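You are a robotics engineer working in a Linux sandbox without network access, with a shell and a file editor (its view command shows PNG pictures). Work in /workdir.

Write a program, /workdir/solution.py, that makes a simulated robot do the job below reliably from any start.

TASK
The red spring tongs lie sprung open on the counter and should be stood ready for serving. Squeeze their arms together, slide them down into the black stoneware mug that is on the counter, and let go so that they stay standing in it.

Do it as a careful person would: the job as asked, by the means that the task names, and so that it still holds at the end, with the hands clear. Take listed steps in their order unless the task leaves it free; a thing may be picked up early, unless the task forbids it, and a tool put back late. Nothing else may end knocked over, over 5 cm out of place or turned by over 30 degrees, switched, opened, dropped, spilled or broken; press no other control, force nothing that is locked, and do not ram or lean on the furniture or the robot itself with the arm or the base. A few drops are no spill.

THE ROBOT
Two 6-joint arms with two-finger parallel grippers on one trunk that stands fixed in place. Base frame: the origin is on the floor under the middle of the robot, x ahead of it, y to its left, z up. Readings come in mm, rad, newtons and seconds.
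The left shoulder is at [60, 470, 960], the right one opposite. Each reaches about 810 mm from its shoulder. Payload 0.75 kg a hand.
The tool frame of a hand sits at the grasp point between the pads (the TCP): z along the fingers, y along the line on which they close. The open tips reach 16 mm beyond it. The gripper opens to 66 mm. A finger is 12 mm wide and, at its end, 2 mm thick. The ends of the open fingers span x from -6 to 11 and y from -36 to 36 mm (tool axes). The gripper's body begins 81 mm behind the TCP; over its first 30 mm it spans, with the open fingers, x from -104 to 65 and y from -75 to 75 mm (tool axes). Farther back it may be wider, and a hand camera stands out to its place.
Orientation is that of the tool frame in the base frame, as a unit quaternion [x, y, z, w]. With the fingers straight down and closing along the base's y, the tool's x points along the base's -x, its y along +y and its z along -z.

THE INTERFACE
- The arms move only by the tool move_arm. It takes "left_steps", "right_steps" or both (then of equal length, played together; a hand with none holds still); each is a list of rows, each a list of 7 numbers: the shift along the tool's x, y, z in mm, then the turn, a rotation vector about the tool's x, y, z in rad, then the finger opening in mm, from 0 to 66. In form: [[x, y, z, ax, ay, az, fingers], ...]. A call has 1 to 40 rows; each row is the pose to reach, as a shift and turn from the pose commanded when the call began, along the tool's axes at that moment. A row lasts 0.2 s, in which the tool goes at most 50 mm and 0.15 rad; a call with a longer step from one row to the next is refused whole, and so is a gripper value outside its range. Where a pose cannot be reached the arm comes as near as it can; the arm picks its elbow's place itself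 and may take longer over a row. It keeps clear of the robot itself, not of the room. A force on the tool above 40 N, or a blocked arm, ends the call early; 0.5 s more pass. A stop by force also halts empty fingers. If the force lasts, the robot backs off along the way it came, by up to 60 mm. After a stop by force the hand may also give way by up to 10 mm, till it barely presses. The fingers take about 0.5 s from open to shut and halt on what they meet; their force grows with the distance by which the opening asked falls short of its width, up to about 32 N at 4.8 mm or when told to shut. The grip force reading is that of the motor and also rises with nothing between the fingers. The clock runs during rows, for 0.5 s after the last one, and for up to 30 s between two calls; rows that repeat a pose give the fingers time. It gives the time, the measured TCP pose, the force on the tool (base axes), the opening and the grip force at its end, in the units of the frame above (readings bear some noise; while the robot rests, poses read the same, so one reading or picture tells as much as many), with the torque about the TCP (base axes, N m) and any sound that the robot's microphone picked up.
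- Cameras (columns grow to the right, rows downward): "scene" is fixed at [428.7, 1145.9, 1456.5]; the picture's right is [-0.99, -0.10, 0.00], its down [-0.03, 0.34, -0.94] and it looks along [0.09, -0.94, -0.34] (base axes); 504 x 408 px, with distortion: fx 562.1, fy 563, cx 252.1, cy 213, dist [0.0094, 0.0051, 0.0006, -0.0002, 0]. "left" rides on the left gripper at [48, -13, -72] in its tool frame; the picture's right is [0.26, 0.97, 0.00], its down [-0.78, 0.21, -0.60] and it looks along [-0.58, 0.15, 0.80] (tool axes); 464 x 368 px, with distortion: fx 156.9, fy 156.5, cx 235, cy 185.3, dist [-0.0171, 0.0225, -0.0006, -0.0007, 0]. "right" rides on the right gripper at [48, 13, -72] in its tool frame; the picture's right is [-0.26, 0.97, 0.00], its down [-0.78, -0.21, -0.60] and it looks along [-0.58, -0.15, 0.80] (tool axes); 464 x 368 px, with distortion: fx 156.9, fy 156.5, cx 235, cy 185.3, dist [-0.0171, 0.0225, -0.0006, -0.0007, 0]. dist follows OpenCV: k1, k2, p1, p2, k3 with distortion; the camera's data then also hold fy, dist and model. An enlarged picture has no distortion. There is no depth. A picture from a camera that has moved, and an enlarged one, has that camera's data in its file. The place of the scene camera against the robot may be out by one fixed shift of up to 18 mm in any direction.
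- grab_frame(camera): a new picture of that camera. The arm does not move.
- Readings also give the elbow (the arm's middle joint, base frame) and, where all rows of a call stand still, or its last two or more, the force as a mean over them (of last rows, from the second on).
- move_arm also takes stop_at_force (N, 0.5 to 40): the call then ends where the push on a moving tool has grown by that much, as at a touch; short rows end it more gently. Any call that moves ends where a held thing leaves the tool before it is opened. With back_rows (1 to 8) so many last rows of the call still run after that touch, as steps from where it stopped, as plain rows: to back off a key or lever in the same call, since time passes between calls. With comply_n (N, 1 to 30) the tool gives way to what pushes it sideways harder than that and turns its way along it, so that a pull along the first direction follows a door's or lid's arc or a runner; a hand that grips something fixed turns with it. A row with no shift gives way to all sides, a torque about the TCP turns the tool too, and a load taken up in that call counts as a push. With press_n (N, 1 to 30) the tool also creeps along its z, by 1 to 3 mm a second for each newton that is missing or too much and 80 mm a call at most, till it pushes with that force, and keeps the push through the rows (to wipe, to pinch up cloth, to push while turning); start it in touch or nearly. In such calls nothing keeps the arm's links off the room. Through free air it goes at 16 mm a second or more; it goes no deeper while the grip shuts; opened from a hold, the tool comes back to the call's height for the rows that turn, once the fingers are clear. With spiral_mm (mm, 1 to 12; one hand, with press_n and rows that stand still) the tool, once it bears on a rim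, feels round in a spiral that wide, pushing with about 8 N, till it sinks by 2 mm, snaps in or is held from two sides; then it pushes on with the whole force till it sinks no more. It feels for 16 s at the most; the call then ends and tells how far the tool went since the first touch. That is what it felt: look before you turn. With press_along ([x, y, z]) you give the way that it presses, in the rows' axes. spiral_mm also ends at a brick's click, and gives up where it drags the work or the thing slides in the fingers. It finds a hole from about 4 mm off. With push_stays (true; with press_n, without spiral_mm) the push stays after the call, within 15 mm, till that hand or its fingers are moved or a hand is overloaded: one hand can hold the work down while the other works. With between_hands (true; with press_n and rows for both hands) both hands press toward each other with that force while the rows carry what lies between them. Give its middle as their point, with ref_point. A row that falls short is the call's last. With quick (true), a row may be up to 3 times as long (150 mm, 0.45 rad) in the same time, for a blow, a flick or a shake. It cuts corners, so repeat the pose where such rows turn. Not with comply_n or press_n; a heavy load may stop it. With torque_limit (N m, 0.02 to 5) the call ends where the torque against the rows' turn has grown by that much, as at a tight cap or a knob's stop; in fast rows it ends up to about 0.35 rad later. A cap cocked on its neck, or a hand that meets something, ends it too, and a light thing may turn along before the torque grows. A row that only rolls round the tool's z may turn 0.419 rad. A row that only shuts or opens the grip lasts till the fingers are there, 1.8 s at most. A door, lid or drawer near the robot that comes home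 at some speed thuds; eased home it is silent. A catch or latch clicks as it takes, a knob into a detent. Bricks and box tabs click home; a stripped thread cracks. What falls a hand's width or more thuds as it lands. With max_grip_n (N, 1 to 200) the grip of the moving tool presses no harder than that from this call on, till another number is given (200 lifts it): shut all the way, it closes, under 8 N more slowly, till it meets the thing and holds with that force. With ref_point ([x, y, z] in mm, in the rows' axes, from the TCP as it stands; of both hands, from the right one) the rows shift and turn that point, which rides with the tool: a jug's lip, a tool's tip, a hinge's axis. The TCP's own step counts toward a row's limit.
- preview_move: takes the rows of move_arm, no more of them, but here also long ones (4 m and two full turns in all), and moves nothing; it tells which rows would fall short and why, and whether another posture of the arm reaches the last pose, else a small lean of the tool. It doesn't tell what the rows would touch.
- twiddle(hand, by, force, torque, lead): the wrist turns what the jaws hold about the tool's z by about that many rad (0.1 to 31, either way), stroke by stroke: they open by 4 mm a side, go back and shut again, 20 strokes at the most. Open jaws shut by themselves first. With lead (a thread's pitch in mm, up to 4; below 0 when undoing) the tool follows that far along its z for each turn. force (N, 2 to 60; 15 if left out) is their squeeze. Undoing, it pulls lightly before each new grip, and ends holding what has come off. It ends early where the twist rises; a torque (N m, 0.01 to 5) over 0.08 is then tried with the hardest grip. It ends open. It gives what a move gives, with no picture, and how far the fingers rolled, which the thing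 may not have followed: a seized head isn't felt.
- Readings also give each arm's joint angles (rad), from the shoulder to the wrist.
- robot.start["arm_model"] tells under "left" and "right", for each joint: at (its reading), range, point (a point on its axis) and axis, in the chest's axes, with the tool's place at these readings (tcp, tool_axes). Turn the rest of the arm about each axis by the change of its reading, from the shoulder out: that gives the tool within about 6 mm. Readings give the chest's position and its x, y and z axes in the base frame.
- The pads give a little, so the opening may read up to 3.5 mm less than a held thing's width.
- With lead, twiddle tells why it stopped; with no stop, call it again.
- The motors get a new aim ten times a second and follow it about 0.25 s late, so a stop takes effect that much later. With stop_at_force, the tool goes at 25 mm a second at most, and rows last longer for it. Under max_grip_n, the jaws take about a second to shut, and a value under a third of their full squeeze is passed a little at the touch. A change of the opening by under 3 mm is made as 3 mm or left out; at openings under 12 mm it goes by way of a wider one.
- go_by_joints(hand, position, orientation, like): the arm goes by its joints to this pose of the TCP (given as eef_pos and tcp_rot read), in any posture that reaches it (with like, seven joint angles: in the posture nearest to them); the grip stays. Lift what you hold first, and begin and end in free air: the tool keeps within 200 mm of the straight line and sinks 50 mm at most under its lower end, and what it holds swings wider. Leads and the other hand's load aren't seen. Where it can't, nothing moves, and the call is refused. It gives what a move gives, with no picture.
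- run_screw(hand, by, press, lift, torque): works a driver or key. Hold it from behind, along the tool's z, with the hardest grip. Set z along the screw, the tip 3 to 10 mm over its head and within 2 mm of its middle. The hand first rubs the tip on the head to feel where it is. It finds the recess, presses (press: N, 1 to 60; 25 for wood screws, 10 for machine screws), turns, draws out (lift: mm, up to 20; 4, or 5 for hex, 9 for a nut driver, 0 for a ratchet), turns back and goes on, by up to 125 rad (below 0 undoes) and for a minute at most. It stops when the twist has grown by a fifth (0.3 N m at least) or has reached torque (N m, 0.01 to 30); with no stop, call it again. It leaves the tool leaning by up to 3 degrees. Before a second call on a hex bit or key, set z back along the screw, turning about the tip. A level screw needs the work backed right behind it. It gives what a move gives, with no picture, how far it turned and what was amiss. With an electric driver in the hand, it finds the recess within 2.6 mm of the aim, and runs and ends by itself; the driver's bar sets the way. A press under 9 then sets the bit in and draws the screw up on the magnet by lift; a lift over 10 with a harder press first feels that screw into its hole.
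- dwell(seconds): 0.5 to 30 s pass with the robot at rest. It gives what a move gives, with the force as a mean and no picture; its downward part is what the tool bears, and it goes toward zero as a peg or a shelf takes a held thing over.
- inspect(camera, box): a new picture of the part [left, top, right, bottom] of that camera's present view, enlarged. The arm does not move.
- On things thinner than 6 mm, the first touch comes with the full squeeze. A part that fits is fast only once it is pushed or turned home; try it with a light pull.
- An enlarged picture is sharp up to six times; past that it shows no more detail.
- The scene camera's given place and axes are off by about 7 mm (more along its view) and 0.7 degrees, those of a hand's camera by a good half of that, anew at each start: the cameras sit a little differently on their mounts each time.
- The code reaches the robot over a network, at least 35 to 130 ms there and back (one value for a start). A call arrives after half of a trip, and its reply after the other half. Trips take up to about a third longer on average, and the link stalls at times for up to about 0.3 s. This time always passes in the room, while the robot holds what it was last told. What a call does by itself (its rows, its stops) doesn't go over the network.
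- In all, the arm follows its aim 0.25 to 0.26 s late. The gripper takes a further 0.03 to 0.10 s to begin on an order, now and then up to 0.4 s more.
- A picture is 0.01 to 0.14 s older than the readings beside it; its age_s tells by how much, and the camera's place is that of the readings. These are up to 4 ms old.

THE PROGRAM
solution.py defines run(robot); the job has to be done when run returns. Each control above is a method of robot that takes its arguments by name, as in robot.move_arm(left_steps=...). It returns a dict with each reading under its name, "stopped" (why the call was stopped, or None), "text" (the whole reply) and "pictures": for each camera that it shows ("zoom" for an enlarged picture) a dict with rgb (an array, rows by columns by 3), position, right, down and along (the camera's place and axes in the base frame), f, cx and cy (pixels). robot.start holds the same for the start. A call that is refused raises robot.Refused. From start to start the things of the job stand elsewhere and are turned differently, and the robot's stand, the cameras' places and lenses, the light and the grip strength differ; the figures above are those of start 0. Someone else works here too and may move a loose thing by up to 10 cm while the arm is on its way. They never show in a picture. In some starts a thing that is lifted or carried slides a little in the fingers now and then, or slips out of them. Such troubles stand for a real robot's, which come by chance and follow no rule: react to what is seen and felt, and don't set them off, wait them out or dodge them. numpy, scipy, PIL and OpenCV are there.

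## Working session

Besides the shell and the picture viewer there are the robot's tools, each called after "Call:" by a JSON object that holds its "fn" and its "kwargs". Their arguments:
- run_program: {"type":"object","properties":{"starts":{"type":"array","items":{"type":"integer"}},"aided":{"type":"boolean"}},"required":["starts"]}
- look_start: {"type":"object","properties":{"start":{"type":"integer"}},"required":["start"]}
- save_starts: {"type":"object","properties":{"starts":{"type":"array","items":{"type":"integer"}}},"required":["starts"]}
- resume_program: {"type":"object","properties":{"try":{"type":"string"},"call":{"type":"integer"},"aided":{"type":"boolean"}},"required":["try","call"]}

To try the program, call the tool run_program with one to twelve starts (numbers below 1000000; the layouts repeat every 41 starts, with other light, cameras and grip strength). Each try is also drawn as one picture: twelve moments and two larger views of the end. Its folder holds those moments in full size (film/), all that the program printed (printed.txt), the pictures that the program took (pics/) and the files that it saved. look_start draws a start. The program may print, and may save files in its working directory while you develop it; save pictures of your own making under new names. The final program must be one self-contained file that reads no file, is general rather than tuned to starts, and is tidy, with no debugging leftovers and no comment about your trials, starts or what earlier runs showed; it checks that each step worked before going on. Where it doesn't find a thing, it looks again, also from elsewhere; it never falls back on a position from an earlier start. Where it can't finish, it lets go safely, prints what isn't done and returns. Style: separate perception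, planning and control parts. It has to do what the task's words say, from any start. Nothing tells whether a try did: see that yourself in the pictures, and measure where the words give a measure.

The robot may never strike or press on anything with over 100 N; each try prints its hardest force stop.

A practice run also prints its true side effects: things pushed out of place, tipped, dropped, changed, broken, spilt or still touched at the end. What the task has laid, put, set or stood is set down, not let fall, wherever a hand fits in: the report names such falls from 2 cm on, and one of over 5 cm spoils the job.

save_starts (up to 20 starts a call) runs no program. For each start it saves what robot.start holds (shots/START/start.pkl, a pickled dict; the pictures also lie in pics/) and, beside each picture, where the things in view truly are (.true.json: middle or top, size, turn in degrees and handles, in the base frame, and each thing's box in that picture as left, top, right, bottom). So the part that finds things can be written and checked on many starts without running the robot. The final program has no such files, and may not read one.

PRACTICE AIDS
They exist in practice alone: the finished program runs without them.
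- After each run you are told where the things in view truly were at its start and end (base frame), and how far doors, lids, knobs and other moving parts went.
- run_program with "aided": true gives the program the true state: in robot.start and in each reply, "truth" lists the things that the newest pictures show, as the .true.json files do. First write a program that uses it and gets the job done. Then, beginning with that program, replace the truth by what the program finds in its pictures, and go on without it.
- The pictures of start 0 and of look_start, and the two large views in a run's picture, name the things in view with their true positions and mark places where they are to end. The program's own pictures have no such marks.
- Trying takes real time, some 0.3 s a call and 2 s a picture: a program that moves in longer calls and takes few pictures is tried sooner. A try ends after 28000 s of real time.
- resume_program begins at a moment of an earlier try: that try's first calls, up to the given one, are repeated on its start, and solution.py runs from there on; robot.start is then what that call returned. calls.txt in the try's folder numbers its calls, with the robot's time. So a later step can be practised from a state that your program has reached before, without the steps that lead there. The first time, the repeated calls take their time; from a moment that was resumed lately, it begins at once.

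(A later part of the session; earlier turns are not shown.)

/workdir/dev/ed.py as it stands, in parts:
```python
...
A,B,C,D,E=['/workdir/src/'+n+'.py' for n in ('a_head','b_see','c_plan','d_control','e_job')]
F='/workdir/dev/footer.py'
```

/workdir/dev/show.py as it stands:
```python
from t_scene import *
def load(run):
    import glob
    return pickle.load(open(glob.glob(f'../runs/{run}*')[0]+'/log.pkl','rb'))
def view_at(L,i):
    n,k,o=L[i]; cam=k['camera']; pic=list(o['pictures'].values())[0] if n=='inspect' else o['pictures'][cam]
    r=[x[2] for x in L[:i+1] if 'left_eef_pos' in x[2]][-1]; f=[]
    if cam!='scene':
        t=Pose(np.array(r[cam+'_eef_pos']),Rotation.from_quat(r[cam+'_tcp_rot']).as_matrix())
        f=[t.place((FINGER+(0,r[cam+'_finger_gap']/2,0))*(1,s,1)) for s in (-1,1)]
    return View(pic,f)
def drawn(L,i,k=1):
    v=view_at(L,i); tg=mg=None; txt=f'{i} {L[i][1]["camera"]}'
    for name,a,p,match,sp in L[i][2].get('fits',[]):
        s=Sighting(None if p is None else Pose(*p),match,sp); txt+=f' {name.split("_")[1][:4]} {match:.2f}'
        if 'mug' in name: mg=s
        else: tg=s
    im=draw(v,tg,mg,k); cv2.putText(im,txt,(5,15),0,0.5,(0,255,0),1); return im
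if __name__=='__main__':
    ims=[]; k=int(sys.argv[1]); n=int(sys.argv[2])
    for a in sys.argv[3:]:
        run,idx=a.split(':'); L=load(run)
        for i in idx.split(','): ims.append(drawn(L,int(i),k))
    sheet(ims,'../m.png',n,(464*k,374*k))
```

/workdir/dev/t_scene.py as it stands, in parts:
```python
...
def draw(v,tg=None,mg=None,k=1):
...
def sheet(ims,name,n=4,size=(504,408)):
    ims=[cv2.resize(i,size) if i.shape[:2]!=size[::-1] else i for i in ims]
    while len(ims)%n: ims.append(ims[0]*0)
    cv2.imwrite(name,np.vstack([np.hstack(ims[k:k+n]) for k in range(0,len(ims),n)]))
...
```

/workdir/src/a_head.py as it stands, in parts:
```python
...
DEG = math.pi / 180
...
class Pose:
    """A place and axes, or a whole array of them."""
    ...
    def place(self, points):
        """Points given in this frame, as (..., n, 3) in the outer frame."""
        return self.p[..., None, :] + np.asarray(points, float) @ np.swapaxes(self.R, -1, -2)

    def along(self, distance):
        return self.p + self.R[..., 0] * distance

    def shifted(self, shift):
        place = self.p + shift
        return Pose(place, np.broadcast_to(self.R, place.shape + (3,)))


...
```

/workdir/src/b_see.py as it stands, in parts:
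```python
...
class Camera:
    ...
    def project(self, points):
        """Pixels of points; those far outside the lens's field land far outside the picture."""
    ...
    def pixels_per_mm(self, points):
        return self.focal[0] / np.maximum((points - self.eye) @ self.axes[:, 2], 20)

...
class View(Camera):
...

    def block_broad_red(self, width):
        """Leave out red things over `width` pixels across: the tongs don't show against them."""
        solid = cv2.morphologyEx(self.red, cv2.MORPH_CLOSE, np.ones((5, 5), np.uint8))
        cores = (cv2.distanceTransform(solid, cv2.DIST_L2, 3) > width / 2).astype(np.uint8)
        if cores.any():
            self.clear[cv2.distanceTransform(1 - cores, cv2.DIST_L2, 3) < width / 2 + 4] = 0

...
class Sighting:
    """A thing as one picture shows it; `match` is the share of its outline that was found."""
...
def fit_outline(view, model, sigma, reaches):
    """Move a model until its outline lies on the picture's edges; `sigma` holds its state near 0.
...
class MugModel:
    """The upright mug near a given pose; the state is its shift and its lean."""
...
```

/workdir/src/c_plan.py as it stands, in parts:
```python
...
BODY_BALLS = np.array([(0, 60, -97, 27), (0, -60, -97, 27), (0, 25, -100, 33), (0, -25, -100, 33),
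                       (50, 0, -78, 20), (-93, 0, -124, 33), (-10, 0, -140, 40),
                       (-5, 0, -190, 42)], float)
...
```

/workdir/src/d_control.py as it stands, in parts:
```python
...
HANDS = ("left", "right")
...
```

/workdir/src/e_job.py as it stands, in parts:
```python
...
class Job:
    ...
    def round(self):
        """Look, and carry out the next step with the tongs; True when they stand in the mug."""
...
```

View /workdir/m.png

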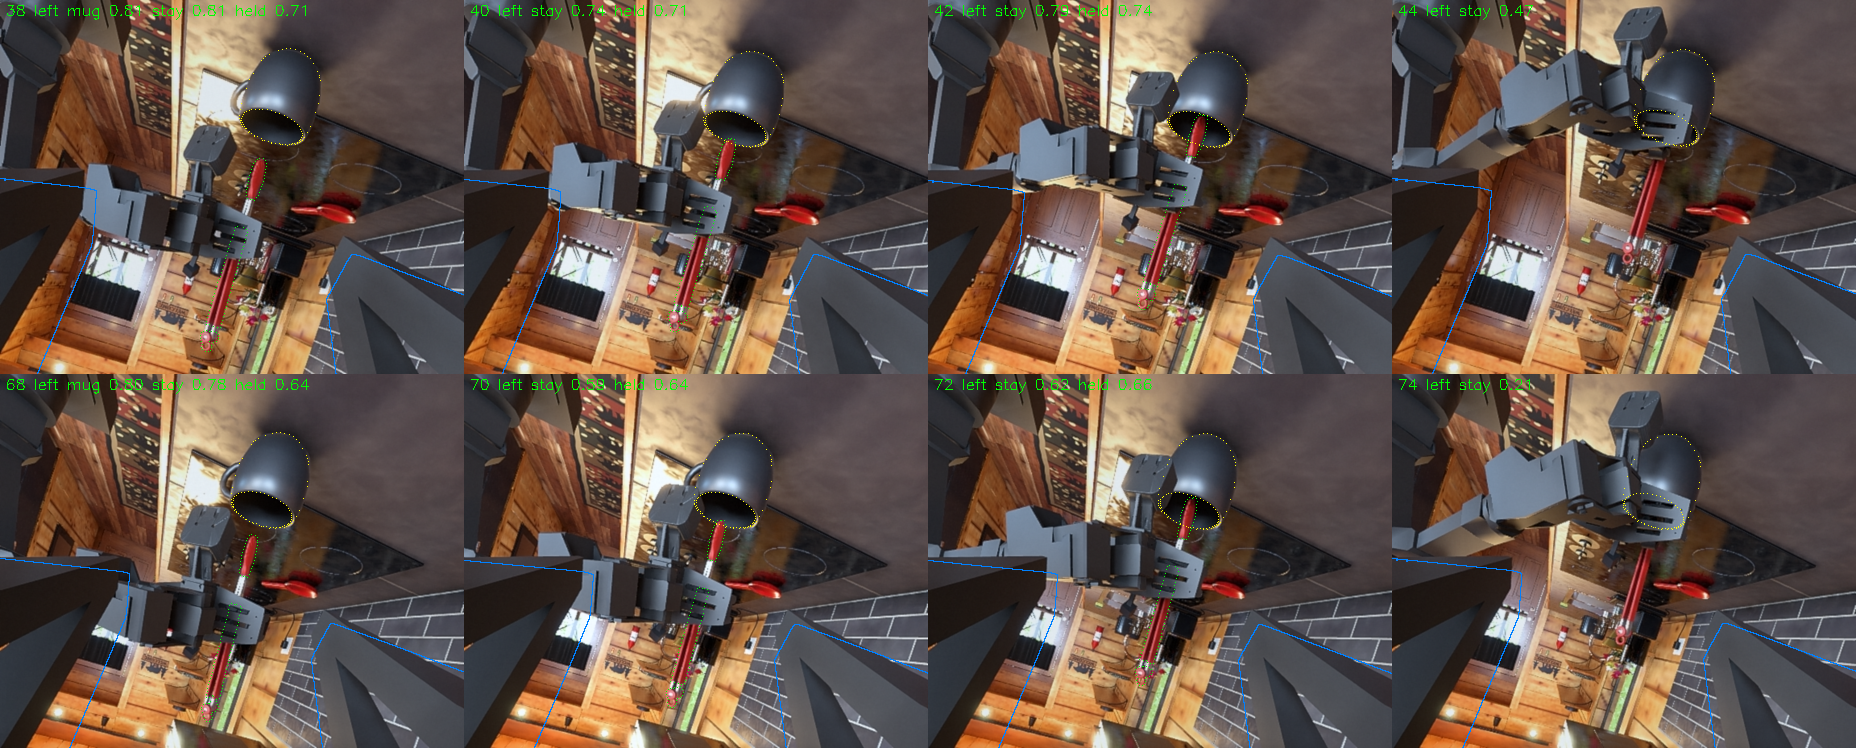

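```bash
cd /workdir; cat src/c_plan.py
```

```text
# ======================================================================================
# Planning
# ======================================================================================

# Balls (x, y, z, radius) that cover the open hand, in the tool frame, and the squeezed tongs
# with room for them to swing between the pads.
FINGER_BALLS = np.array([(2, side * y, z, r) for side in (-1, 1)
                         for y, z, r in ((35, 10, 7), (42, -15, 17), (48, -48, 26))], float)
BODY_BALLS = np.array([(0, 60, -97, 27), (0, -60, -97, 27), (0, 25, -100, 33), (0, -25, -100, 33),
                       (50, 0, -78, 20), (-93, 0, -124, 33), (-10, 0, -140, 40),
                       (-5, 0, -190, 42)], float)
HAND_BALLS = np.vstack([FINGER_BALLS, BODY_BALLS])
TONGS_BALLS = np.array([(x, 0, 0, 16) for x in np.linspace(-8, TONGS_LENGTH - 14, 8)]
                       + [(5, 0, -50, 12), (5, 0, 50, 12), (240, 0, -60, 12), (240, 0, 60, 12)])
HANDLE_REACH, HANDLE_TOP = 90.0, 80.0

# Free room: above what stands on the counter, before the things at its back, under the racks.
CLEAR_Z, BACK_X, RACK_X, RACK_Z, CEILING_Z = 1025.0, 735.0, 690.0, 1240.0, 1450.0
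LAYING_X = 610.0

HOVER = 45.0
ENTRY_HEIGHT = MUG_HEIGHT + 45
RELAY_COST = 7.0
COMPASS = turn(2, np.arange(0, 360, 30) * DEG)[..., 0]


def short_of(value, wanted, scale, least=-np.inf):
    """A cost that grows as a value falls below what is wanted, and is endless below `least`."""
    return np.where(value >= least, (np.maximum(wanted - value, 0) / scale) ** 2, np.inf)


class Kinematics:
    """An arm with a spherical wrist. Joints are signed as on the right arm; the wrist's bend
    is kept positive, so that each pose has one posture."""
    USED = [0, 1, 3, 4, 5, 6]

    def __init__(self, model, chest):
        points = np.array(model["point"], float)
        mirror = np.sign(model["axis"][0][2])
        upper, facing = points[3] - points[1], mirror * model["at"][0]
        self.shoulder = points[1] + chest
        self.upper = np.linalg.norm(upper)
        self.fore = np.linalg.norm(points[5] - points[3])
        self.hand = np.linalg.norm(model["tcp"] - points[5])
        self.crank = math.atan2(upper @ turn(2, facing)[:, 0], upper[2]) - model["at"][1]
        self.signs = np.array([mirror, 1, 1, mirror, 1, mirror])
        self.limits = np.array(model["range"], float)[self.USED]

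    def joints(self, angles):
        return np.array(angles, float)[self.USED] * self.signs

    def chain(self, q):
        """Elbow, wrist and tool pose."""
        waist = turn(2, q[..., 0])
        elbow = self.shoulder + self.upper * (waist @ turn(1, q[..., 1] + self.crank))[..., 2]
        forearm = waist @ turn(1, q[..., 1] + q[..., 2])
        wrist = elbow + self.fore * forearm[..., 2]
        axes = forearm @ turn(2, q[..., 3]) @ turn(1, q[..., 4]) @ turn(2, q[..., 5])
        return elbow, wrist, Pose(wrist + self.hand * axes[..., 2], axes)

    def forward(self, q):
        return self.chain(q)[2]

    def inverse(self, pose):
        """Joints for tool poses; out of reach, the elbow comes out straight."""
        wrist = pose.p - self.hand * pose.R[..., 2] - self.shoulder
        bend = np.arccos(np.clip(((wrist ** 2).sum(-1) - self.upper ** 2 - self.fore ** 2)
                                 / (2 * self.upper * self.fore), -1, 1))
        lean = (np.arctan2(np.hypot(wrist[..., 0], wrist[..., 1]), wrist[..., 2])
                - np.arctan2(self.fore * np.sin(bend), self.upper + self.fore * np.cos(bend)))
        waist = np.arctan2(wrist[..., 1], wrist[..., 0])
        rest = np.swapaxes(turn(2, waist) @ turn(1, lean + bend), -1, -2) @ pose.R
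        return np.stack([waist, lean - self.crank, bend + self.crank,
                         np.arctan2(rest[..., 1, 2], rest[..., 0, 2]),
                         np.arccos(np.clip(rest[..., 2, 2], -1, 1)),
                         np.arctan2(rest[..., 2, 1], -rest[..., 2, 0])], -1)

    def spare(self, q):
        """How far the joints are from their limits, and the elbow and wrist from straight."""
        return (np.minimum(q - self.limits[:, 0], self.limits[:, 1] - q).min(-1),
                q[..., 2] - self.crank, q[..., 4])

    def strain(self, q):
        limit, elbow, wrist = self.spare(q)
        return (short_of(limit, 0.3, 0.12, 0.06) + short_of(elbow, 0.85, 0.2, 0.36)
                + short_of(wrist, 0.65, 0.18, 0.28))

    def balls(self, q, held=None):
        """Centres and radii of balls round the hand, the forearm and any tongs that it holds."""
        elbow, wrist, tool = self.chain(q)
        share = np.linspace(0, 0.8, 5)[:, None]
        centres = [tool.place(HAND_BALLS[:, :3]),
                   elbow[..., None, :] * (1 - share) + wrist[..., None, :] * share]
        radii = [HAND_BALLS[:, 3], np.full(5, 38.0)]
        if held is not None:
            centres.append((tool @ held).place(TONGS_BALLS[:, :3]))
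            radii.append(TONGS_BALLS[:, 3])
        return np.concatenate(centres, -2), np.concatenate(radii)


def cylinder_gap(centres, radii, foot, radius, height):
    aside = np.linalg.norm((centres - foot)[..., :2], axis=-1) - radius
    above = centres[..., 2] - foot[2] - height
    return (np.hypot(np.maximum(aside, 0), np.maximum(above, 0))
            + np.minimum(np.maximum(aside, above), 0) - radii).min(-1)


def mug_cost(centres, radii, mug, wanted):
    """Cost of coming near the mug's body, or near wherever its handle may point."""
    body = cylinder_gap(centres, radii, mug, MUG_RADIUS, MUG_HEIGHT)
    handle = cylinder_gap(centres, radii, mug, HANDLE_REACH, HANDLE_TOP)
    return short_of(body, wanted, wanted / 2, 4) + short_of(handle, wanted / 2, 12)


def room_gaps(centres, radii):
    """Least distances of balls to the things on the counter, and to those behind and overhead."""
    x, z = centres[..., 0] + radii, centres[..., 2]
    behind = np.minimum(BACK_X - x, np.maximum(RACK_X - x, RACK_Z - z - radii))
    return (z - radii - CLEAR_Z).min(-1), np.minimum(behind, CEILING_Z - z - radii).min(-1)


def ball_gap(centres, radii, others):
    """Least distance between two groups of balls; the first may be a whole array of groups."""
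    places, sizes = others
    squares = (centres ** 2).sum(-1)[..., None] - 2 * centres @ places.T + (places ** 2).sum(-1)
    return ((np.sqrt(np.maximum(squares, 0)) - sizes).min(-1) - radii).min(-1)


def neighbour_gap(outline, neighbours):
    """Least distance, seen from above, from the points of an outline to those of other things."""
    gaps = np.linalg.norm((outline[..., None, :] - neighbours)[..., :2], axis=-1)
    return gaps.min((-1, -2), initial=np.inf)


@dataclass(frozen=True)
class Grasp:
    """A hold across both arms, `station` mm from the pivot. The fingers are pitched towards the
    tips and rolled about the tongs; a flipped hand has its camera on the tips' side."""
    station: float
    pitch: float
    roll: float
    flip: float

    def __getitem__(self, index):
        return Grasp(self.station[index], self.pitch[index], self.roll[index], self.flip[index])

    def width(self, spread):
        """The opening of the fingers across both arms at this spread."""
        return 2 * (ARM_ROOT + self.station * spread + ARM_HALF_THICKNESS) / np.cos(self.roll)

    def snug(self):
        """The opening at which the fingers all but touch the open arms."""
        return self.width(SPREAD_OPEN) + 4

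    def tool(self):
        """The tool's pose in the frame of the lying tongs, its tips just off the counter.
        A rolled hand keeps its lower finger the nearer to them."""
        axes = turn(0, self.roll) @ turn(1, math.pi - self.pitch) @ turn(2, self.flip)
        tips = [(x, y, 16) for x in (-6, 11) for y in (-34, 34)]
        lowest = (tips @ axes[..., 2, :, None])[..., 0].min(-1)
        height = 6 - TONGS_HALF_HEIGHT - lowest
        return Pose(np.stack([self.station - height * np.tan(self.pitch),
                              (9 - height) * np.tan(self.roll), height], -1), axes)

    def held(self):
        """The tongs' pose in the tool frame once the pads have squared them up."""
        squared = replace(self, roll=0 * self.roll).tool()
        return squared.shifted(-5 * UP).inverse()

    def cost(self, best_station=120):
        body = self.held().inverse().place(BODY_BALLS[:, :3])
        over_tongs = (body[..., 2] - BODY_BALLS[:, 3] - TONGS_HALF_HEIGHT).min(-1)
        bite = TONGS_HALF_HEIGHT + SLEEVE[1][1] - self.snug() * np.abs(np.sin(self.roll))
        return (((self.station - best_station) / 16) ** 2 + (self.pitch / (30 * DEG)) ** 2
                + (self.roll / (8 * DEG)) ** 2 + short_of(over_tongs, 22, 9, 3)
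                + short_of(bite, 12, 3, 3.5))


class Step(Enum):
    STAND = "stand the tongs in the mug"
    RELAY = "lay them down for the other hand"
    DRAG = "drag them to where they can be taken"
    TOPPLE = "roll them off their side"


@dataclass(frozen=True)
class Plan:
    """What a hand is to do next with the lying tongs; `shift` is its move if it pushes them."""
    step: Step
    hand: str
    grasp: Grasp
    shift: np.ndarray = None


def cheapest(options):
    """The best of some (cost, plan) pairs, or None if none can be carried out."""
    options = [option for option in options if np.isfinite(option[0])]
    return min(options, key=lambda option: option[0])[1] if options else None


def backed_off(tool, distance):
    return tool.shifted(-tool.R[..., 2] * distance)


def upright(mug, bearing, lean, height):
    """Tongs with their tips `height` above the mug's foot, for a hand that points along
    `bearing`; a positive lean tips their top away from that hand."""
    axes = turn(2, bearing) @ turn(1, math.pi / 2 + lean) @ turn(0, math.pi)
    centring = turn(2, bearing)[..., 0] * (-0.35 * MUG_HEIGHT * np.tan(lean))[..., None]
    return Pose(mug + UP * height + centring - axes[..., 0] * TONGS_LENGTH, axes)


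class Planner:
    """Chooses grasps, laying spots, viewpoints and ways by their cost; `edge` is the x at which
    the counter begins."""

    def __init__(self, arms):
        self.arms, self.edge = arms, None
        self.grasps = Grasp(*grid([93.0, 105.0, 120.0, 133.0, 145.0], np.arange(-45, 46, 5) * DEG,
                                  np.arange(-14, 15, 7) * DEG, [0, math.pi]))
        self.grasps = self.grasps[np.isfinite(self.grasps.cost())]

    def counter_cost(self, hand, tool, mug):
        """Cost of bringing the hand down to these tool poses at the counter."""
        arm = self.arms[hand]
        low, high = arm.inverse(tool), arm.inverse(backed_off(tool, HOVER))
        jump = np.where(np.abs(low - high).max(-1) < 0.8, 0, np.inf)
        return (np.maximum(arm.strain(low), arm.strain(high)) + jump
                + mug_cost(tool.place(HAND_BALLS[:, :3]), HAND_BALLS[:, 3], mug, 30))

    def insertion(self, hand, held, mug, bearings=np.arange(-150, 151, 6) * DEG):
        """Least cost, bearing and lean of standing the tongs in the mug, for each hold."""
        arm = self.arms[hand]
        bearing, lean = grid(bearings, np.arange(-16, 9, 4) * DEG)
        tool = held.inverse() if held.p.ndim == 1 else held.inverse()[:, None]
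        high = arm.inverse(upright(mug, bearing, lean, ENTRY_HEIGHT) @ tool)
        bottom = upright(mug, bearing, lean, MUG_FLOOR) @ tool
        low = arm.inverse(bottom)
        leaving = arm.inverse(backed_off(bottom, 70))
        jump = np.maximum(np.abs(low - high), np.abs(low - leaving)).max(-1)
        body = bottom.place(BODY_BALLS[:, :3])
        cost = (np.maximum(arm.strain(high), arm.strain(low)) + 0.3 * arm.strain(leaving)
                + short_of(-jump, -0.5, 0.3, -1.1) + (lean / (6 * DEG)) ** 2
                + mug_cost(body, BODY_BALLS[:, 3], mug, 20)
                + short_of((body[..., 2] - BODY_BALLS[:, 3]).min(-1) - COUNTER_Z, 40, 15, 15)
                + short_of(room_gaps(body, BODY_BALLS[:, 3])[1], 0, 15))
        best = cost.argmin(-1)
        return cost.min(-1), bearing[best], lean[best]

    def finishing_costs(self, hand, mug):
        """The insertion's cost for each grasp; the roll makes no difference to it."""
        kinds = np.c_[self.grasps.station, self.grasps.pitch, self.grasps.flip]
        kinds, index = np.unique(kinds, axis=0, return_inverse=True)
        held = Grasp(kinds[:, 0], kinds[:, 1], np.zeros(len(kinds)), kinds[:, 2]).held()
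        return self.insertion(hand, held, mug)[0][index.ravel()]

    def spots(self, mug, xs, ys):
        """Free places to lay the tongs, and their costs."""
        spots = lying(*grid(xs, ys, np.arange(0, 360, 15) * DEG))
        outline = spots.place(FOOTPRINT)
        inside = outline[..., 0].min(-1) - self.edge
        cost = (short_of(inside, 50, 20) + short_of(inside, 25, 5, -15)
                + short_of(LAYING_X - outline[..., 0].max(-1), 25, 20, 0)
                + short_of(cylinder_gap(outline, 0, mug, HANDLE_REACH, HANDLE_TOP), 50, 20, 20))
        return spots[np.isfinite(cost)], cost[np.isfinite(cost)]

    def free_spots(self, mug):
        return self.spots(mug, np.arange(380, 561, 30.0), np.arange(-240, 361, 30.0))

    def relay_spots(self, taker, mug):
        """Places between the arms, each with the cost for `taker` to finish the job from there."""
        spots, cost = self.spots(mug, np.r_[380:460:10, 460:561:20], np.arange(-180, 181, 20.0))
        finish = self.finishing_costs(taker, mug) + self.grasps.cost()
        good = np.argsort(np.where(self.grasps.roll == 0, finish, np.inf))[:50]
        good = good[np.isfinite(finish[good])]
        if not len(good) or not len(cost):
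            return spots[:0], cost[:0]
        taking = self.counter_cost(taker, spots[:, None] @ self.grasps[good].tool(), mug)
        cost = cost + (1.5 * taking + finish[good]).min(1)
        return spots[np.isfinite(cost)], cost[np.isfinite(cost)]

    def laying(self, hand, grasp, spots, spot_costs, mug):
        """Cost and tool pose of the best way to lay down the tongs held in this grasp."""
        if not len(spot_costs):
            return np.inf, None
        rolls = np.array([-7, 0, 7]) * DEG
        tilted = Pose(UP * np.abs(np.sin(rolls))[:, None] * 34, turn(0, rolls))
        tools = spots[:, None] @ (tilted @ replace(grasp, roll=0.0).tool())
        cost = self.counter_cost(hand, tools, mug) + spot_costs[:, None] + (rolls / (6 * DEG)) ** 2
        best = np.unravel_index(cost.argmin(), cost.shape)
        return cost[best], tools[best]

    def taking_cost(self, hand, tools, mug, joints):
        """Cost of bringing the hand from its present joints down to these tool poses."""
        swing = np.abs(self.arms[hand].inverse(tools) - joints[hand]).max(-1)
        return self.counter_cost(hand, tools, mug) + swing

    def pushing_cost(self, hand, tools, tongs, shift, mug):
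        """Cost of pushing the lying tongs by `shift`, with a hand that starts at `tools`."""
        outline = tongs.shifted(shift).place(FOOTPRINT)
        return (self.counter_cost(hand, tools.shifted(shift), mug)
                + short_of(outline[..., 0].min(-1) - self.edge, 20, 5)
                + short_of(cylinder_gap(outline, 0, mug, HANDLE_REACH, HANDLE_TOP), 10, 10))

    def plan(self, seen, mug, joints):
        """The next step with the tongs as they were seen, or None if there is none."""
        if seen.on_side:
            return self.toppling(seen.pose, mug, joints)
        return self.taking(seen.pose, mug, joints) or self.dragging(seen.pose, mug, joints)

    def taking(self, tongs, mug, joints):
        """The cheapest way to pick up the tongs and get them into the mug."""
        tools, options = tongs @ self.grasps.tool(), []
        for hand in self.arms:
            taking = self.taking_cost(hand, tools, mug, joints) + self.grasps.cost()
            if not np.isfinite(taking).any():
                continue
            direct = taking + self.finishing_costs(hand, mug)
            options.append((direct.min(), Plan(Step.STAND, hand, self.grasps[direct.argmin()])))
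            if direct.min() < taking.min() + RELAY_COST:
                continue
            spots, spot_costs = self.relay_spots(other_hand(hand), mug)
            for i in np.argsort(taking)[:24]:
                passing = self.laying(hand, self.grasps[i], spots, spot_costs, mug)[0]
                options.append((taking[i] + passing + RELAY_COST,
                                Plan(Step.RELAY, hand, self.grasps[i])))
        return cheapest(options)

    def dragging(self, tongs, mug, joints):
        """The cheapest way to drag the tongs by their narrow end to where they can be taken."""
        grasps = Grasp(*grid([35.0, 55.0, 80.0], np.arange(-45, 46, 15) * DEG,
                             np.arange(-35, 36, 7) * DEG, [0, math.pi]))
        shifts = np.vstack([60 * COMPASS, 110 * COMPASS])[:, None]
        tools, options = tongs @ grasps.tool(), []
        for hand in self.arms:
            later = self.counter_cost(hand, tongs.shifted(shifts) @ self.grasps.tool(), mug)
            cost = (self.taking_cost(hand, tools, mug, joints) + grasps.cost(60)
                    + self.pushing_cost(hand, tools, tongs, shifts, mug)
                    + (later + self.grasps.cost()).min(1, keepdims=True)
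                    + np.linalg.norm(shifts, axis=-1) / 50)
            way, grasp = np.unravel_index(cost.argmin(), cost.shape)
            if self.taking(tongs.shifted(shifts[way, 0]), mug, joints):
                options.append((cost.min(), Plan(Step.DRAG, hand, grasps[grasp], shifts[way, 0])))
        return cheapest(options)

    def toppling(self, tongs, mug, joints):
        """The cheapest way to roll the tongs off their side, pushing near their tips."""
        grasps = Grasp(*grid(np.arange(110, 221, 22.0), np.arange(-45, 46, 15) * DEG, [0.0],
                             [0, math.pi]))
        tools, options = tongs @ grasps.tool(), []
        for hand, shift in product(self.arms, np.outer([-65, 65], tongs.R[:, 1])):
            cost = (self.taking_cost(hand, tools, mug, joints) - grasps.station / 30
                    + self.pushing_cost(hand, tools, tongs, shift, mug))
            options.append((cost.min(), Plan(Step.TOPPLE, hand, grasps[cost.argmin()], shift)))
        return cheapest(options)

    def sidestep(self, hand, tool, tongs, mug, neighbours):
        """The shift that takes the lying tongs away from what their tips might catch."""
        shifts = COMPASS[:, None] * np.array([[22], [45]])
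        gaps = neighbour_gap(tongs.shifted(shifts).place(FOOTPRINT), neighbours)
        cost = (self.pushing_cost(hand, tool, tongs, shifts, mug) + short_of(gaps, 40, 3)).sum(1)
        return shifts[cost.argmin(), -1] * np.isfinite(cost.min())

    def lifted(self, hand, tool, rise, mug, held=None):
        """The tool lifted by about `rise`, and drawn in as far as the arm's reach asks."""
        arm = self.arms[hand]
        up, back = grid(rise * np.array([1, 0.8, 0.6, 0.4, 0.1]), [0, 20, 45, 75])
        shifts = up[:, None] * UP + back[:, None] * unit((arm.shoulder - tool.p) * (1, 1, 0))
        q = arm.inverse(tool.shifted(shifts[:, None] * np.linspace(0, 1, 4)[:, None]))
        jump = np.abs(np.diff(q, axis=1)).max((1, 2))
        gap = cylinder_gap(*arm.balls(q[:, 1:], held), mug, HANDLE_REACH, MUG_HEIGHT).min(1)
        cost = (np.minimum(arm.strain(q[:, -1]), 100) + short_of(-jump, -0.15, 0.1)
                + short_of(up, rise, 15) + back / 25 + short_of(gap, 10, 10))
        return tool.shifted(shifts[cost.argmin()])

    def leaving(self, hand, tool, mug):
        """Where to draw the open hand back to, in the plane in which the tongs can lean."""
        arm = self.arms[hand]
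        back = unit(np.cross(UP, tool.R[:, 1]))
        back *= -np.sign(back @ tool.R[:, 2])
        slope, length = grid(np.arange(10, 81, 10) * DEG, np.arange(60, 221, 20.0))
        shifts = length[:, None] * (np.cos(slope)[:, None] * back + np.sin(slope)[:, None] * UP)
        q = arm.inverse(tool.shifted(shifts[:, None] * np.linspace(0, 1, 7)[:, None]))
        jump = np.abs(np.diff(q, axis=1)).max((1, 2))
        centres, radii = arm.balls(q[:, -1])
        cost = (np.minimum(arm.strain(q[:, 1:]).max(1), 100) + short_of(-jump, -0.2, 0.1)
                + short_of(ball_gap(centres, radii, standing_room(mug)), 10, 8)
                + short_of(room_gaps(centres, radii)[1], 0, 15) + length / 100
                + ((slope - 25 * DEG) / (30 * DEG)) ** 2)
        return tool.shifted(shifts[cost.argmin()])

    def viewpoint(self, hand, targets, distance, slope, bearings, others, unlike):
        """Joints that show the targets clear of the fingers and of `others`, or None.

        The camera looks down on the first target by about `slope`, along one of the bearings if
        it can, and across each of the directions `unlike`."""
        arm = self.arms[hand]
        bearing, dip, far = grid(np.arange(-180, 180, 6) * DEG,
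                                 slope + np.arange(-12, 25, 12) * DEG,
                                 distance * np.array([0.85, 1, 1.2, 1.45, 1.75]))
        sight = turn(2, bearing) @ turn(1, math.pi / 2 + dip)
        axes = sight @ turn(1, 14 * DEG) @ turn(0, -6 * DEG * arm.signs[0])
        eyes = targets[0] - sight[..., 2] * far[:, None]
        q = arm.inverse(Pose(eyes - axes @ HAND_CAMERA, axes))
        centres, radii = arm.balls(q)
        low, behind = room_gaps(centres, radii)
        swing = np.abs(wrapped(bearing[:, None] - bearings)).min(1)
        share = np.linspace(0.3, 1, 8)[:, None]
        in_sight = targets[:, None] * (1 - share) + eyes[:, None, None] * share
        cost = (arm.strain(q) + (swing / (30 * DEG)) ** 2 + ((dip - slope) / (14 * DEG)) ** 2
                + 6 * np.abs(far / distance - 1)
                + short_of(low, 30, 15, 0) + short_of(behind, 30, 15, 0)
                + short_of(ball_gap(centres, radii, others), 80, 20, 35)
                + short_of(ball_gap(in_sight, np.zeros(8), others), 30, 15).sum(1))
        for direction in unlike:
            across = np.linalg.norm(np.cross(sight[..., 2], direction), axis=1)
            cost += short_of(across, 0.65, 0.08, 0.25)
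        return q[cost.argmin()] if np.isfinite(cost.min()) else None

    def parking(self, hand, camera):
        """Joints that fold the arm back from the counter, out of the fixed camera's sight."""
        arm = self.arms[hand]
        outward, reach = grid(np.array([-15, 0, 20, 45]) * DEG, [240.0, 300.0])
        waist = turn(2, -arm.signs[0] * outward)
        q = arm.inverse(Pose(arm.shoulder + waist[..., 0] * reach[:, None] + 220 * UP,
                             waist @ turn(1, 160 * DEG)))
        share = np.linspace(0, 1, 20)[:, None]
        sight = camera + share * (np.r_[np.mean(SEARCH_X), 0, COUNTER_Z] - camera)
        gap = ball_gap(*arm.balls(q), (sight, 45 + 200 * share[:, 0]))
        return q[(short_of(gap, 60, 40) + np.abs(outward) + reach / 300).argmin()]

    def way_cost(self, hand, ways, held, mug, others):
        """Cost of ways through joints: near things, near the arm's limits, long or jerky."""
        arm = self.arms[hand]
        centres, radii = arm.balls(ways, held)
        low, behind = room_gaps(centres, radii)
        limit, elbow, wrist = arm.spare(ways)
        tool = arm.forward(ways)
        cost = (short_of(low, 10, 15) + short_of(low, COUNTER_Z + 40 - CLEAR_Z, 3)
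                + short_of(behind, 10, 10) + short_of(ball_gap(centres, radii, others), 60, 8)
                + short_of(limit, 0.1, 0.01) + short_of(elbow, 0.5, 0.05)
                + short_of(wrist, 0.35, 0.03)
                + short_of(np.linalg.norm((tool.p - arm.shoulder)[..., :2], axis=-1), 230, 15))
        if mug is not None:
            cost += short_of(cylinder_gap(centres, radii, mug, HANDLE_REACH, MUG_HEIGHT), 30, 5)
        if held is not None:
            cost += short_of(tool.p[..., 0] - self.edge, 105, 30)
        length = np.linalg.norm(np.diff(tool.p, axis=1), axis=-1).sum(1)
        return cost.mean(1) + length / 300 + 5 * (np.diff(ways, axis=1) ** 2).sum((1, 2))

    def way(self, hand, start, goal, held, mug, others):
        """Joint waypoints from start to goal, bent by a random search to keep clear of things."""
        t = np.linspace(0, 1, 25)[:, None]
        shapes = np.hstack([np.sin(k * math.pi * t) for k in (1, 2, 3)])
        straight = start + (goal - start) * t
        bend = np.zeros((3, 6))
        scatter = np.outer([1, 0.5, 0.25], [0.2, 0.25, 0.3, 0.3, 0.25, 0.3])
        random = np.random.default_rng(0)
        for _ in range(12):
            bends = np.concatenate([[bend], bend + scatter * random.normal(size=(120, 3, 6))])
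            order = self.way_cost(hand, straight + shapes @ bends, held, mug, others).argsort()
            best = bends[order[:14]]
            bend, scatter = best.mean(0), 0.3 * scatter + 0.7 * best.std(0)
        return straight + shapes @ best[0]


def standing_room(mug):
    """Balls round all the room that tongs standing in the mug may take."""
    heights = np.array([90, 140, 190, 230.0])
    return mug + heights[:, None] * UP, 18 + heights * 0.42


def joined(*groups):
    """Several groups of balls as one."""
    return tuple(np.concatenate(parts) for parts in zip(*groups))


def other_hand(hand):
    return "right" if hand == "left" else "left"
```

```bash
cd /workdir; cat src/d_control.py; cat dev/footer.py; cat build.sh
```

```text
# ======================================================================================
# Control
# ======================================================================================

HANDS = ("left", "right")
OPEN = 66.0
SQUEEZED = (6.0, 22.0)
STILL = [0.0] * 6
# A joint trails its command by its play, and hangs below it by its sag.
PLAY = np.array([3, 15, 7, 3.5, 4.5, 3]) * 1e-3
SAG = np.array([0, 20, 9, 0, 1, 0]) * 1e-3


class Setback(Exception):
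    """A step did not work out; the job goes on from a fresh look."""


class Rig:
    """The robot with its latest readings, its arms and its cameras."""

    def __init__(self, robot):
        self.robot, self.reading = robot, robot.start
        self.arms = {hand: Arm(self, hand, robot.start["arm_model"][hand]) for hand in HANDS}
        self.cameras = {name: Camera(picture) for name, picture in robot.start["pictures"].items()}
        for hand, arm in self.arms.items():
            self.cameras[hand] = self.cameras[hand].moved(arm.tool.inverse())

    def call(self, control, **arguments):
        try:
            return getattr(self.robot, control)(**arguments)
        except self.robot.Refused as refusal:
            raise Setback(f"{control} was refused ({refusal})") from refusal

    def move(self, hand, rows, **options):
        """Play rows; gives the reason if they were stopped."""
        self.reading = self.call("move_arm", **{hand + "_steps": rows}, **options)
        return self.reading["stopped"]

    def look(self, name, around=None, margin=0.0):
        """A new picture; given points, an enlarged one of them and `margin` mm round them."""
        camera, fingers = self.cameras[name], []
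        if name in self.arms:
            camera, fingers = camera.moved(self.arms[name].tool), self.arms[name].fingers()
        box = None if around is None else camera.box(np.asarray(around), margin)
        if box is None:
            return View(self.call("grab_frame", camera=name)["pictures"][name], fingers)
        return View(self.call("inspect", camera=name, box=box)["pictures"]["zoom"], fingers)


class Arm:
    """Moves one arm along paths of joints, leading each joint by its play and sag."""

    def __init__(self, rig, hand, model):
        self.rig, self.hand = rig, hand
        self.kinematics = Kinematics(model, np.array(rig.reading["chest position"], float))
        self.lead = np.zeros(6)
        self.opening = OPEN
        self.held = None

    @property
    def joints(self):
        return self.kinematics.joints(self.rig.reading[self.hand + "_joint angles"])

    @property
    def tool(self):
        return Pose(np.array(self.rig.reading[self.hand + "_eef_pos"], float),
                    Rotation.from_quat(self.rig.reading[self.hand + "_tcp_rot"]).as_matrix())

    @property
    def gap(self):
        return self.rig.reading[self.hand + "_finger_gap"]

    @property
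    def squeezing(self):
        return SQUEEZED[0] < self.gap < SQUEEZED[1]

    def fingers(self):
        return [self.tool.place((FINGER + (0, self.gap / 2, 0)) * (1, side, 1)) for side in (-1, 1)]

    def balls(self):
        return self.kinematics.balls(self.joints, self.held)

    def follow(self, path, pace=25.0):
        """Go through joint waypoints at `pace` mm a row. Friction alone can cause a force stop,
        so the first one is answered by going on more slowly."""
        for pace in (pace, pace / 2):
            stopped = self._play(path, pace)
            if self.held is not None and not self.squeezing:
                raise Setback("the tongs slipped out of the fingers")
            if not stopped:
                return
            path = path[np.abs(path - self.joints).max(1).argmin():]
        raise Setback(f"the {self.hand} arm was stopped ({stopped})")

    def line(self, goal, pace=25.0):
        """Go straight to a tool pose."""
        start = self.tool
        spin = rotation_vector(start.R.T @ goal.R)
        count = int(max(np.linalg.norm(goal.p - start.p) / 10, np.linalg.norm(spin) / 0.05)) + 1
        share = np.linspace(0, 1, count + 1)[1:, None]
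        path = self.kinematics.inverse(Pose(start.p + share * (goal.p - start.p),
                                            start.R @ rotation(share * spin)))
        if np.abs(np.diff(np.vstack([self.joints, path]), axis=0)).max() > 1:
            raise Setback(f"the {self.hand} arm has no straight way there")
        self.follow(path, pace)

    def touch_down(self):
        """Creep straight down until the hand or what it holds bears lightly on something."""
        self.rig.move(self.hand, [STILL + [self.opening]] * 12,
                      press_n=4, press_along=(-UP @ self.tool.R).tolist())

    def grip(self, opening, rows=1):
        """Open or shut the fingers evenly over so many rows, going on after any stop."""
        self.opening = opening
        for _ in range(3):
            openings = np.r_[np.linspace(self.gap, opening, rows + 1)[1:], opening, opening]
            if not self.rig.move(self.hand, [STILL + [o] for o in openings.clip(0, OPEN).tolist()]):
                return

    def _commands(self, path):
        """The joints to command now and all along a path, in fine steps."""
        corners = np.vstack([self.joints, path])
        commands = [corners[0] + self.lead - SAG]
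        for a, b in zip(corners, corners[1:]):
            count = int(np.abs(b - a).max() / 0.01) + 1
            for i in range(1, count + 1):
                self.lead = np.clip(self.lead + 3 * (b - a) / count, -PLAY, PLAY)
                commands.append(a + (b - a) * i / count + self.lead - SAG)
        return np.array(commands)

    def _play(self, path, pace):
        commands = self._commands(path)
        poses = self.kinematics.forward(commands)
        steps = poses[:-1].inverse() @ poses[1:]
        rows = np.maximum(np.linalg.norm(steps.p, axis=1), 330 * np.linalg.norm(
            rotation_vector(steps.R), axis=1)) / pace
        rows = np.r_[0, np.cumsum(rows + 1e-6)]
        marks = np.r_[np.linspace(0, rows[-1], math.ceil(rows[-1]) + 1), rows[-1], rows[-1]]
        poses = self.kinematics.forward(np.array([np.interp(marks, rows, c) for c in commands.T]).T)
        for first in range(0, len(marks) - 1, 40):
            steps = poses[first].inverse() @ poses[first + 1:first + 41]
            stopped = self.rig.move(self.hand, np.c_[
                steps.p, rotation_vector(steps.R), np.full(len(steps.p), self.opening)].tolist())
            if stopped:
                return stopped
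        return None


# ---------------- dev only ----------------
import pickle, time, traceback
_LOG=[]; _EV=[]
class _Proxy:
    def __init__(s,r):
        s._r=r; s.start=dict(r.start); s.Refused=r.Refused
        if len(s.start.get('pictures') or {})<3:
            s.start['pictures']={c:r.grab_frame(camera=c)['pictures'][c] for c in ('scene','left','right')}
        _LOG.append(('start',{},s.start))
    def __getattr__(s,n):
        def f(**k):
            o=getattr(s._r,n)(**k); _LOG.append((n,k,o))
            if o.get('stopped'): _say('STOP',o['stopped'][:150])
            return o
        return f
def _say(*a): _EV.append(' '.join([f'[{len(_LOG)-1}]']+[str(x) for x in a]))
def _truth():
    T={}
    for n,k,o in _LOG:
        for t in o.get('truth',[]) or []: T[t['name']]=t
    return T
def _wrap(name):
    fn=globals()[name]
    def g(view,*a):
        t0=time.process_time(); r=fn(view,*a); T=_truth(); e=''
        _LOG[-1][2].setdefault('fits',[]).append((name,[(x.p,x.R) if isinstance(x,Pose) else x for x in a],None if r.pose is None else (r.pose.p,r.pose.R),r.match,r.spread))
        if r.pose is not None:
            if 'mug' in name:
                e=f'{r.pose.p.round()} lean {np.round(r.pose.R[:2,2]/DEG)}'
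                if 'fat mug' in T: e+=f" err {(r.pose.p-T['fat mug']['top']+[0,0,4]).round()}"
            else:
                e=f'{r.pose.along(93.5).round()} dir {r.pose.R[:,0].round(2)} sp {r.spread:.3f}'
                if 'handles' in T.get('tongs',{}): e+=f" err {(r.pose.along(93.5)-T['tongs']['handles'][0]).round()}"
        _say(name,_LOG[-1][1].get('camera'),_LOG[-1][0][:4],f'{r.match:.2f}',e,f'{time.process_time()-t0:.1f}s')
        return r
    globals()[name]=g
for _n in ('find_mug','find_lying_tongs','track_lying_tongs','find_held_tongs','find_standing_tongs'): _wrap(_n)
def _wrapm(cls,name,fmt):
    fn=getattr(cls,name)
    def g(s,*a,**k):
        r=fn(s,*a,**k); _say(name,fmt(s,r,*a,**k)); return r
    setattr(cls,name,g)
_wrapm(Job,'plan',lambda s,p,*a:f'{p.hand} s{p.grasp.station:.0f} p{p.grasp.pitch/DEG:.0f} r{p.grasp.roll/DEG:.0f} f{p.grasp.flip/3:.0f} {p.step.name} {None if p.shift is None else p.shift.round()}')
_wrapm(Arm,'follow',lambda s,r,path,*a,**k:f"{s.hand} {s.tool.p.round()} err {(s.tool.p-s.kinematics.forward(path[-1]).p).round(1)} q {s.joints.round(1)} F{np.linalg.norm(s.rig.reading[s.hand+'_force']):.0f} gap {s.gap} t{s.rig.reading['clock']}")
_wrapm(Arm,'grip',lambda s,r,*a,**k:f"{s.hand} gap {s.gap} {s.rig.reading[s.hand+'_gripper_force']}")
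def _true_foot():
    T=_truth()
    return f"true foot {T['tongs']['foot_top_z'][0]-920} tilt {T['tongs']['tilt']}" if 'tongs' in T else ''
_corrected=corrected
def corrected(t,st,sg,g):
    r=_corrected(t,st,sg,g); _say('corrected',f"tips {t.along(260).round()} -> {r[0].along(260).round()} spin {(rotation_vector(t.R.T@r[0].R)/DEG).round()} misfit {r[1]:.1f} from {[x.tongs.along(260).round().tolist() for x in g]} {_true_foot()}"); return r
_stays=mug_stays
def mug_stays(v,b):
    st,m=fit_outline(v, MugModel(b.pose), np.array([1, 1, 1, 0.2 * DEG, 0.2 * DEG]), (2, 2))
    r=_stays(v,b); _say('stays',r,f'{m:.2f}/{b.match:.2f}',st[:3].round(1)); _LOG[-1][2].setdefault('fits',[]).append(('mug_stays',[],(b.pose.p,b.pose.R),m,0)); return r
_wrapm(Arm,'touch_down',lambda s,r:f"{s.tool.p.round()} F{np.round(s.rig.reading[s.hand+'_force'])} t{s.rig.reading['clock']}")
_wrapm(Job,'lower',lambda s,r,arm,*a,**k:f"{r} tips {((arm.tool@arm.held).along(260)-s.mug).round()}")
_run=run
def run(robot):
    try: _run(_Proxy(robot))
    except Exception: _say(traceback.format_exc()); print(traceback.format_exc()[-600:])
    finally:
        open('events.txt','w').write('\n'.join(_EV)+'\n')
        pickle.dump(_LOG,open('log.pkl','wb'))
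_wrapm(Job,'locate_edge',lambda s,r:f"{r}")
_wrapm(Job,'approach',lambda s,r,*a:f"neighbours {len(r[2])} gap {neighbour_gap(r[1].place(FOOTPRINT),r[2]):.0f}")
_wrapm(Planner,'sidestep',lambda s,r,*a:f"{r.round()}")
#!/bin/bash
cd /workdir
python3 - "$1" <<'P'
import sys,glob
t='\n\n'.join(open(f).read().rstrip('\n')+'\n' for f in sorted(glob.glob('src/?_*.py')))
open('dev/prog.py','w').write(t)
open('solution.py','w').write(t if sys.argv[1]=='final' else t+open('dev/footer.py').read())
P
python3 -c "import ast;ast.parse(open('/workdir/solution.py').read())" && wc -l solution.py
```

```bash
cd /workdir; cp -r src src_bak5; python3 - <<'P'
import sys
sys.path.insert(0,'/workdir/dev'); from ed import *
sub(B,'''    def block_broad_red(self, width):''','''    def without(self, centres, radii):
        """A copy of the view that leaves out what these balls cover."""
        view = copy.copy(self)
        view.clear = self.clear.copy()
        for pixel, radius in zip(self.project(centres), radii * self.pixels_per_mm(centres)):
            cv2.circle(view.clear, pixel.astype(int).tolist(), int(radius), 0, -1)
        return view

    def block_broad_red(self, width):''')
P
./build.sh dev; cat > dev/t_stays.py <<'P'
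from show import *
import glob
rng=np.random.default_rng(0)
def tool_at(L,i,h):
    r=[x[2] for x in L[:i+1] if 'left_eef_pos' in x[2]][-1]
    return Pose(np.array(r[h+'_eef_pos']),Rotation.from_quat(r[h+'_tcp_rot']).as_matrix()), r[h+'_finger_gap']
def m_of(v,pose): return fit_outline(v,MugModel(pose),(1,1,1,0.2*DEG,0.2*DEG),(2,2))
rows=[]; ims=[]
BALLS=np.vstack([BODY_BALLS,[(0,0,0,18),(0,0,-25,30),(0,0,-55,40)]])
for d in sorted(glob.glob('../runs/02[4-9]*')+glob.glob('../runs/030*')):
    try: L=pickle.load(open(d+'/log.pkl','rb'))
    except Exception: continue
    first=None; n=0; shift=None
    for i,(nm,k,o) in enumerate(L):
        f={x[0]:x for x in o.get('fits',[])}
        if 'mug_stays' not in f: continue
        n+=1
        if n>24: break
        mug=Pose(*f['mug_stays'][2]); v=view_at(L,i)
        hand=[h for h in HANDS if tool_at(L,i,h)[1]<25]
        if not hand: continue
        t=tool_at(L,i,hand[0])[0]
        if 'find_mug' in f: first=v; m0=f['find_mug'][3]
        if 'find_held_tongs' in f and f['find_held_tongs'][2] is not None:
            T=Pose(*f['find_held_tongs'][2]); dz=mug.p[2]-920
            shift=T.along((t.p[2]+dz-T.p[2])/T.R[2,0])-t.p
        if 'find_mug' in f or shift is None: continue
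        c=t.shifted(shift).place(BALLS[:,:3]); r=BALLS[:,3]+12
        a,b=first.without(c,r),v.without(c,r)
        ma,mb=m_of(a,mug)[1],m_of(b,mug)[1]
        neg=[]
        for dist in (15,30,60):
            an=rng.uniform(0,6.28); p=mug.shifted(dist*np.array([np.cos(an),np.sin(an),0]))
            neg.append(m_of(b,p)[1])
        rows.append((m0,f['mug_stays'][3],ma,mb,*neg))
        if mb<0.75*ma or ma<0.3:
            print(d[8:],i,k['camera'],np.round(rows[-1],2))
            if len(ims)<12: ims.append(draw(b,None,Sighting(mug,mb),1))
R=np.array(rows); print(len(R))
print('old ratio pct',np.percentile(R[:,1]/R[:,0],[0,1,5,25,50]).round(2))
ok=R[:,2]>0
print('new ratio pct',np.percentile(R[ok,3]/R[ok,2],[0,1,5,25,50]).round(2),'ma',np.percentile(R[:,2],[0,1,5,25,50]).round(2))
for j in (4,5,6): print('neg',np.percentile(R[ok,j]/R[ok,2],[50,75,95,99,100]).round(2))
if ims: sheet(ims,'../m.png',4,(464,374))
P
cd dev; time python3 t_stays.py | tail -50
```

```text
1856 solution.py
030_start126 59 left [0.79 0.25 0.27 0.27 0.12 0.   0.02]
030_start126 74 left [0.8  0.21 0.27 0.27 0.1  0.   0.13]
030_start126 104 left [0.81 0.27 0.29 0.27 0.08 0.08 0.  ]
104
old ratio pct [0.26 0.32 0.59 0.89 0.93]
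new ratio pct [0.83 0.84 0.88 0.92 0.95] ma [0.27 0.27 0.42 0.72 0.81]
neg [0.26 0.32 0.44 0.49 0.55]
neg [0.18 0.24 0.33 0.46 0.56]
neg [0.14 0.19 0.34 0.49 0.61]
real	0m2.463s
user	0m2.135s
sys	0m0.324s
```

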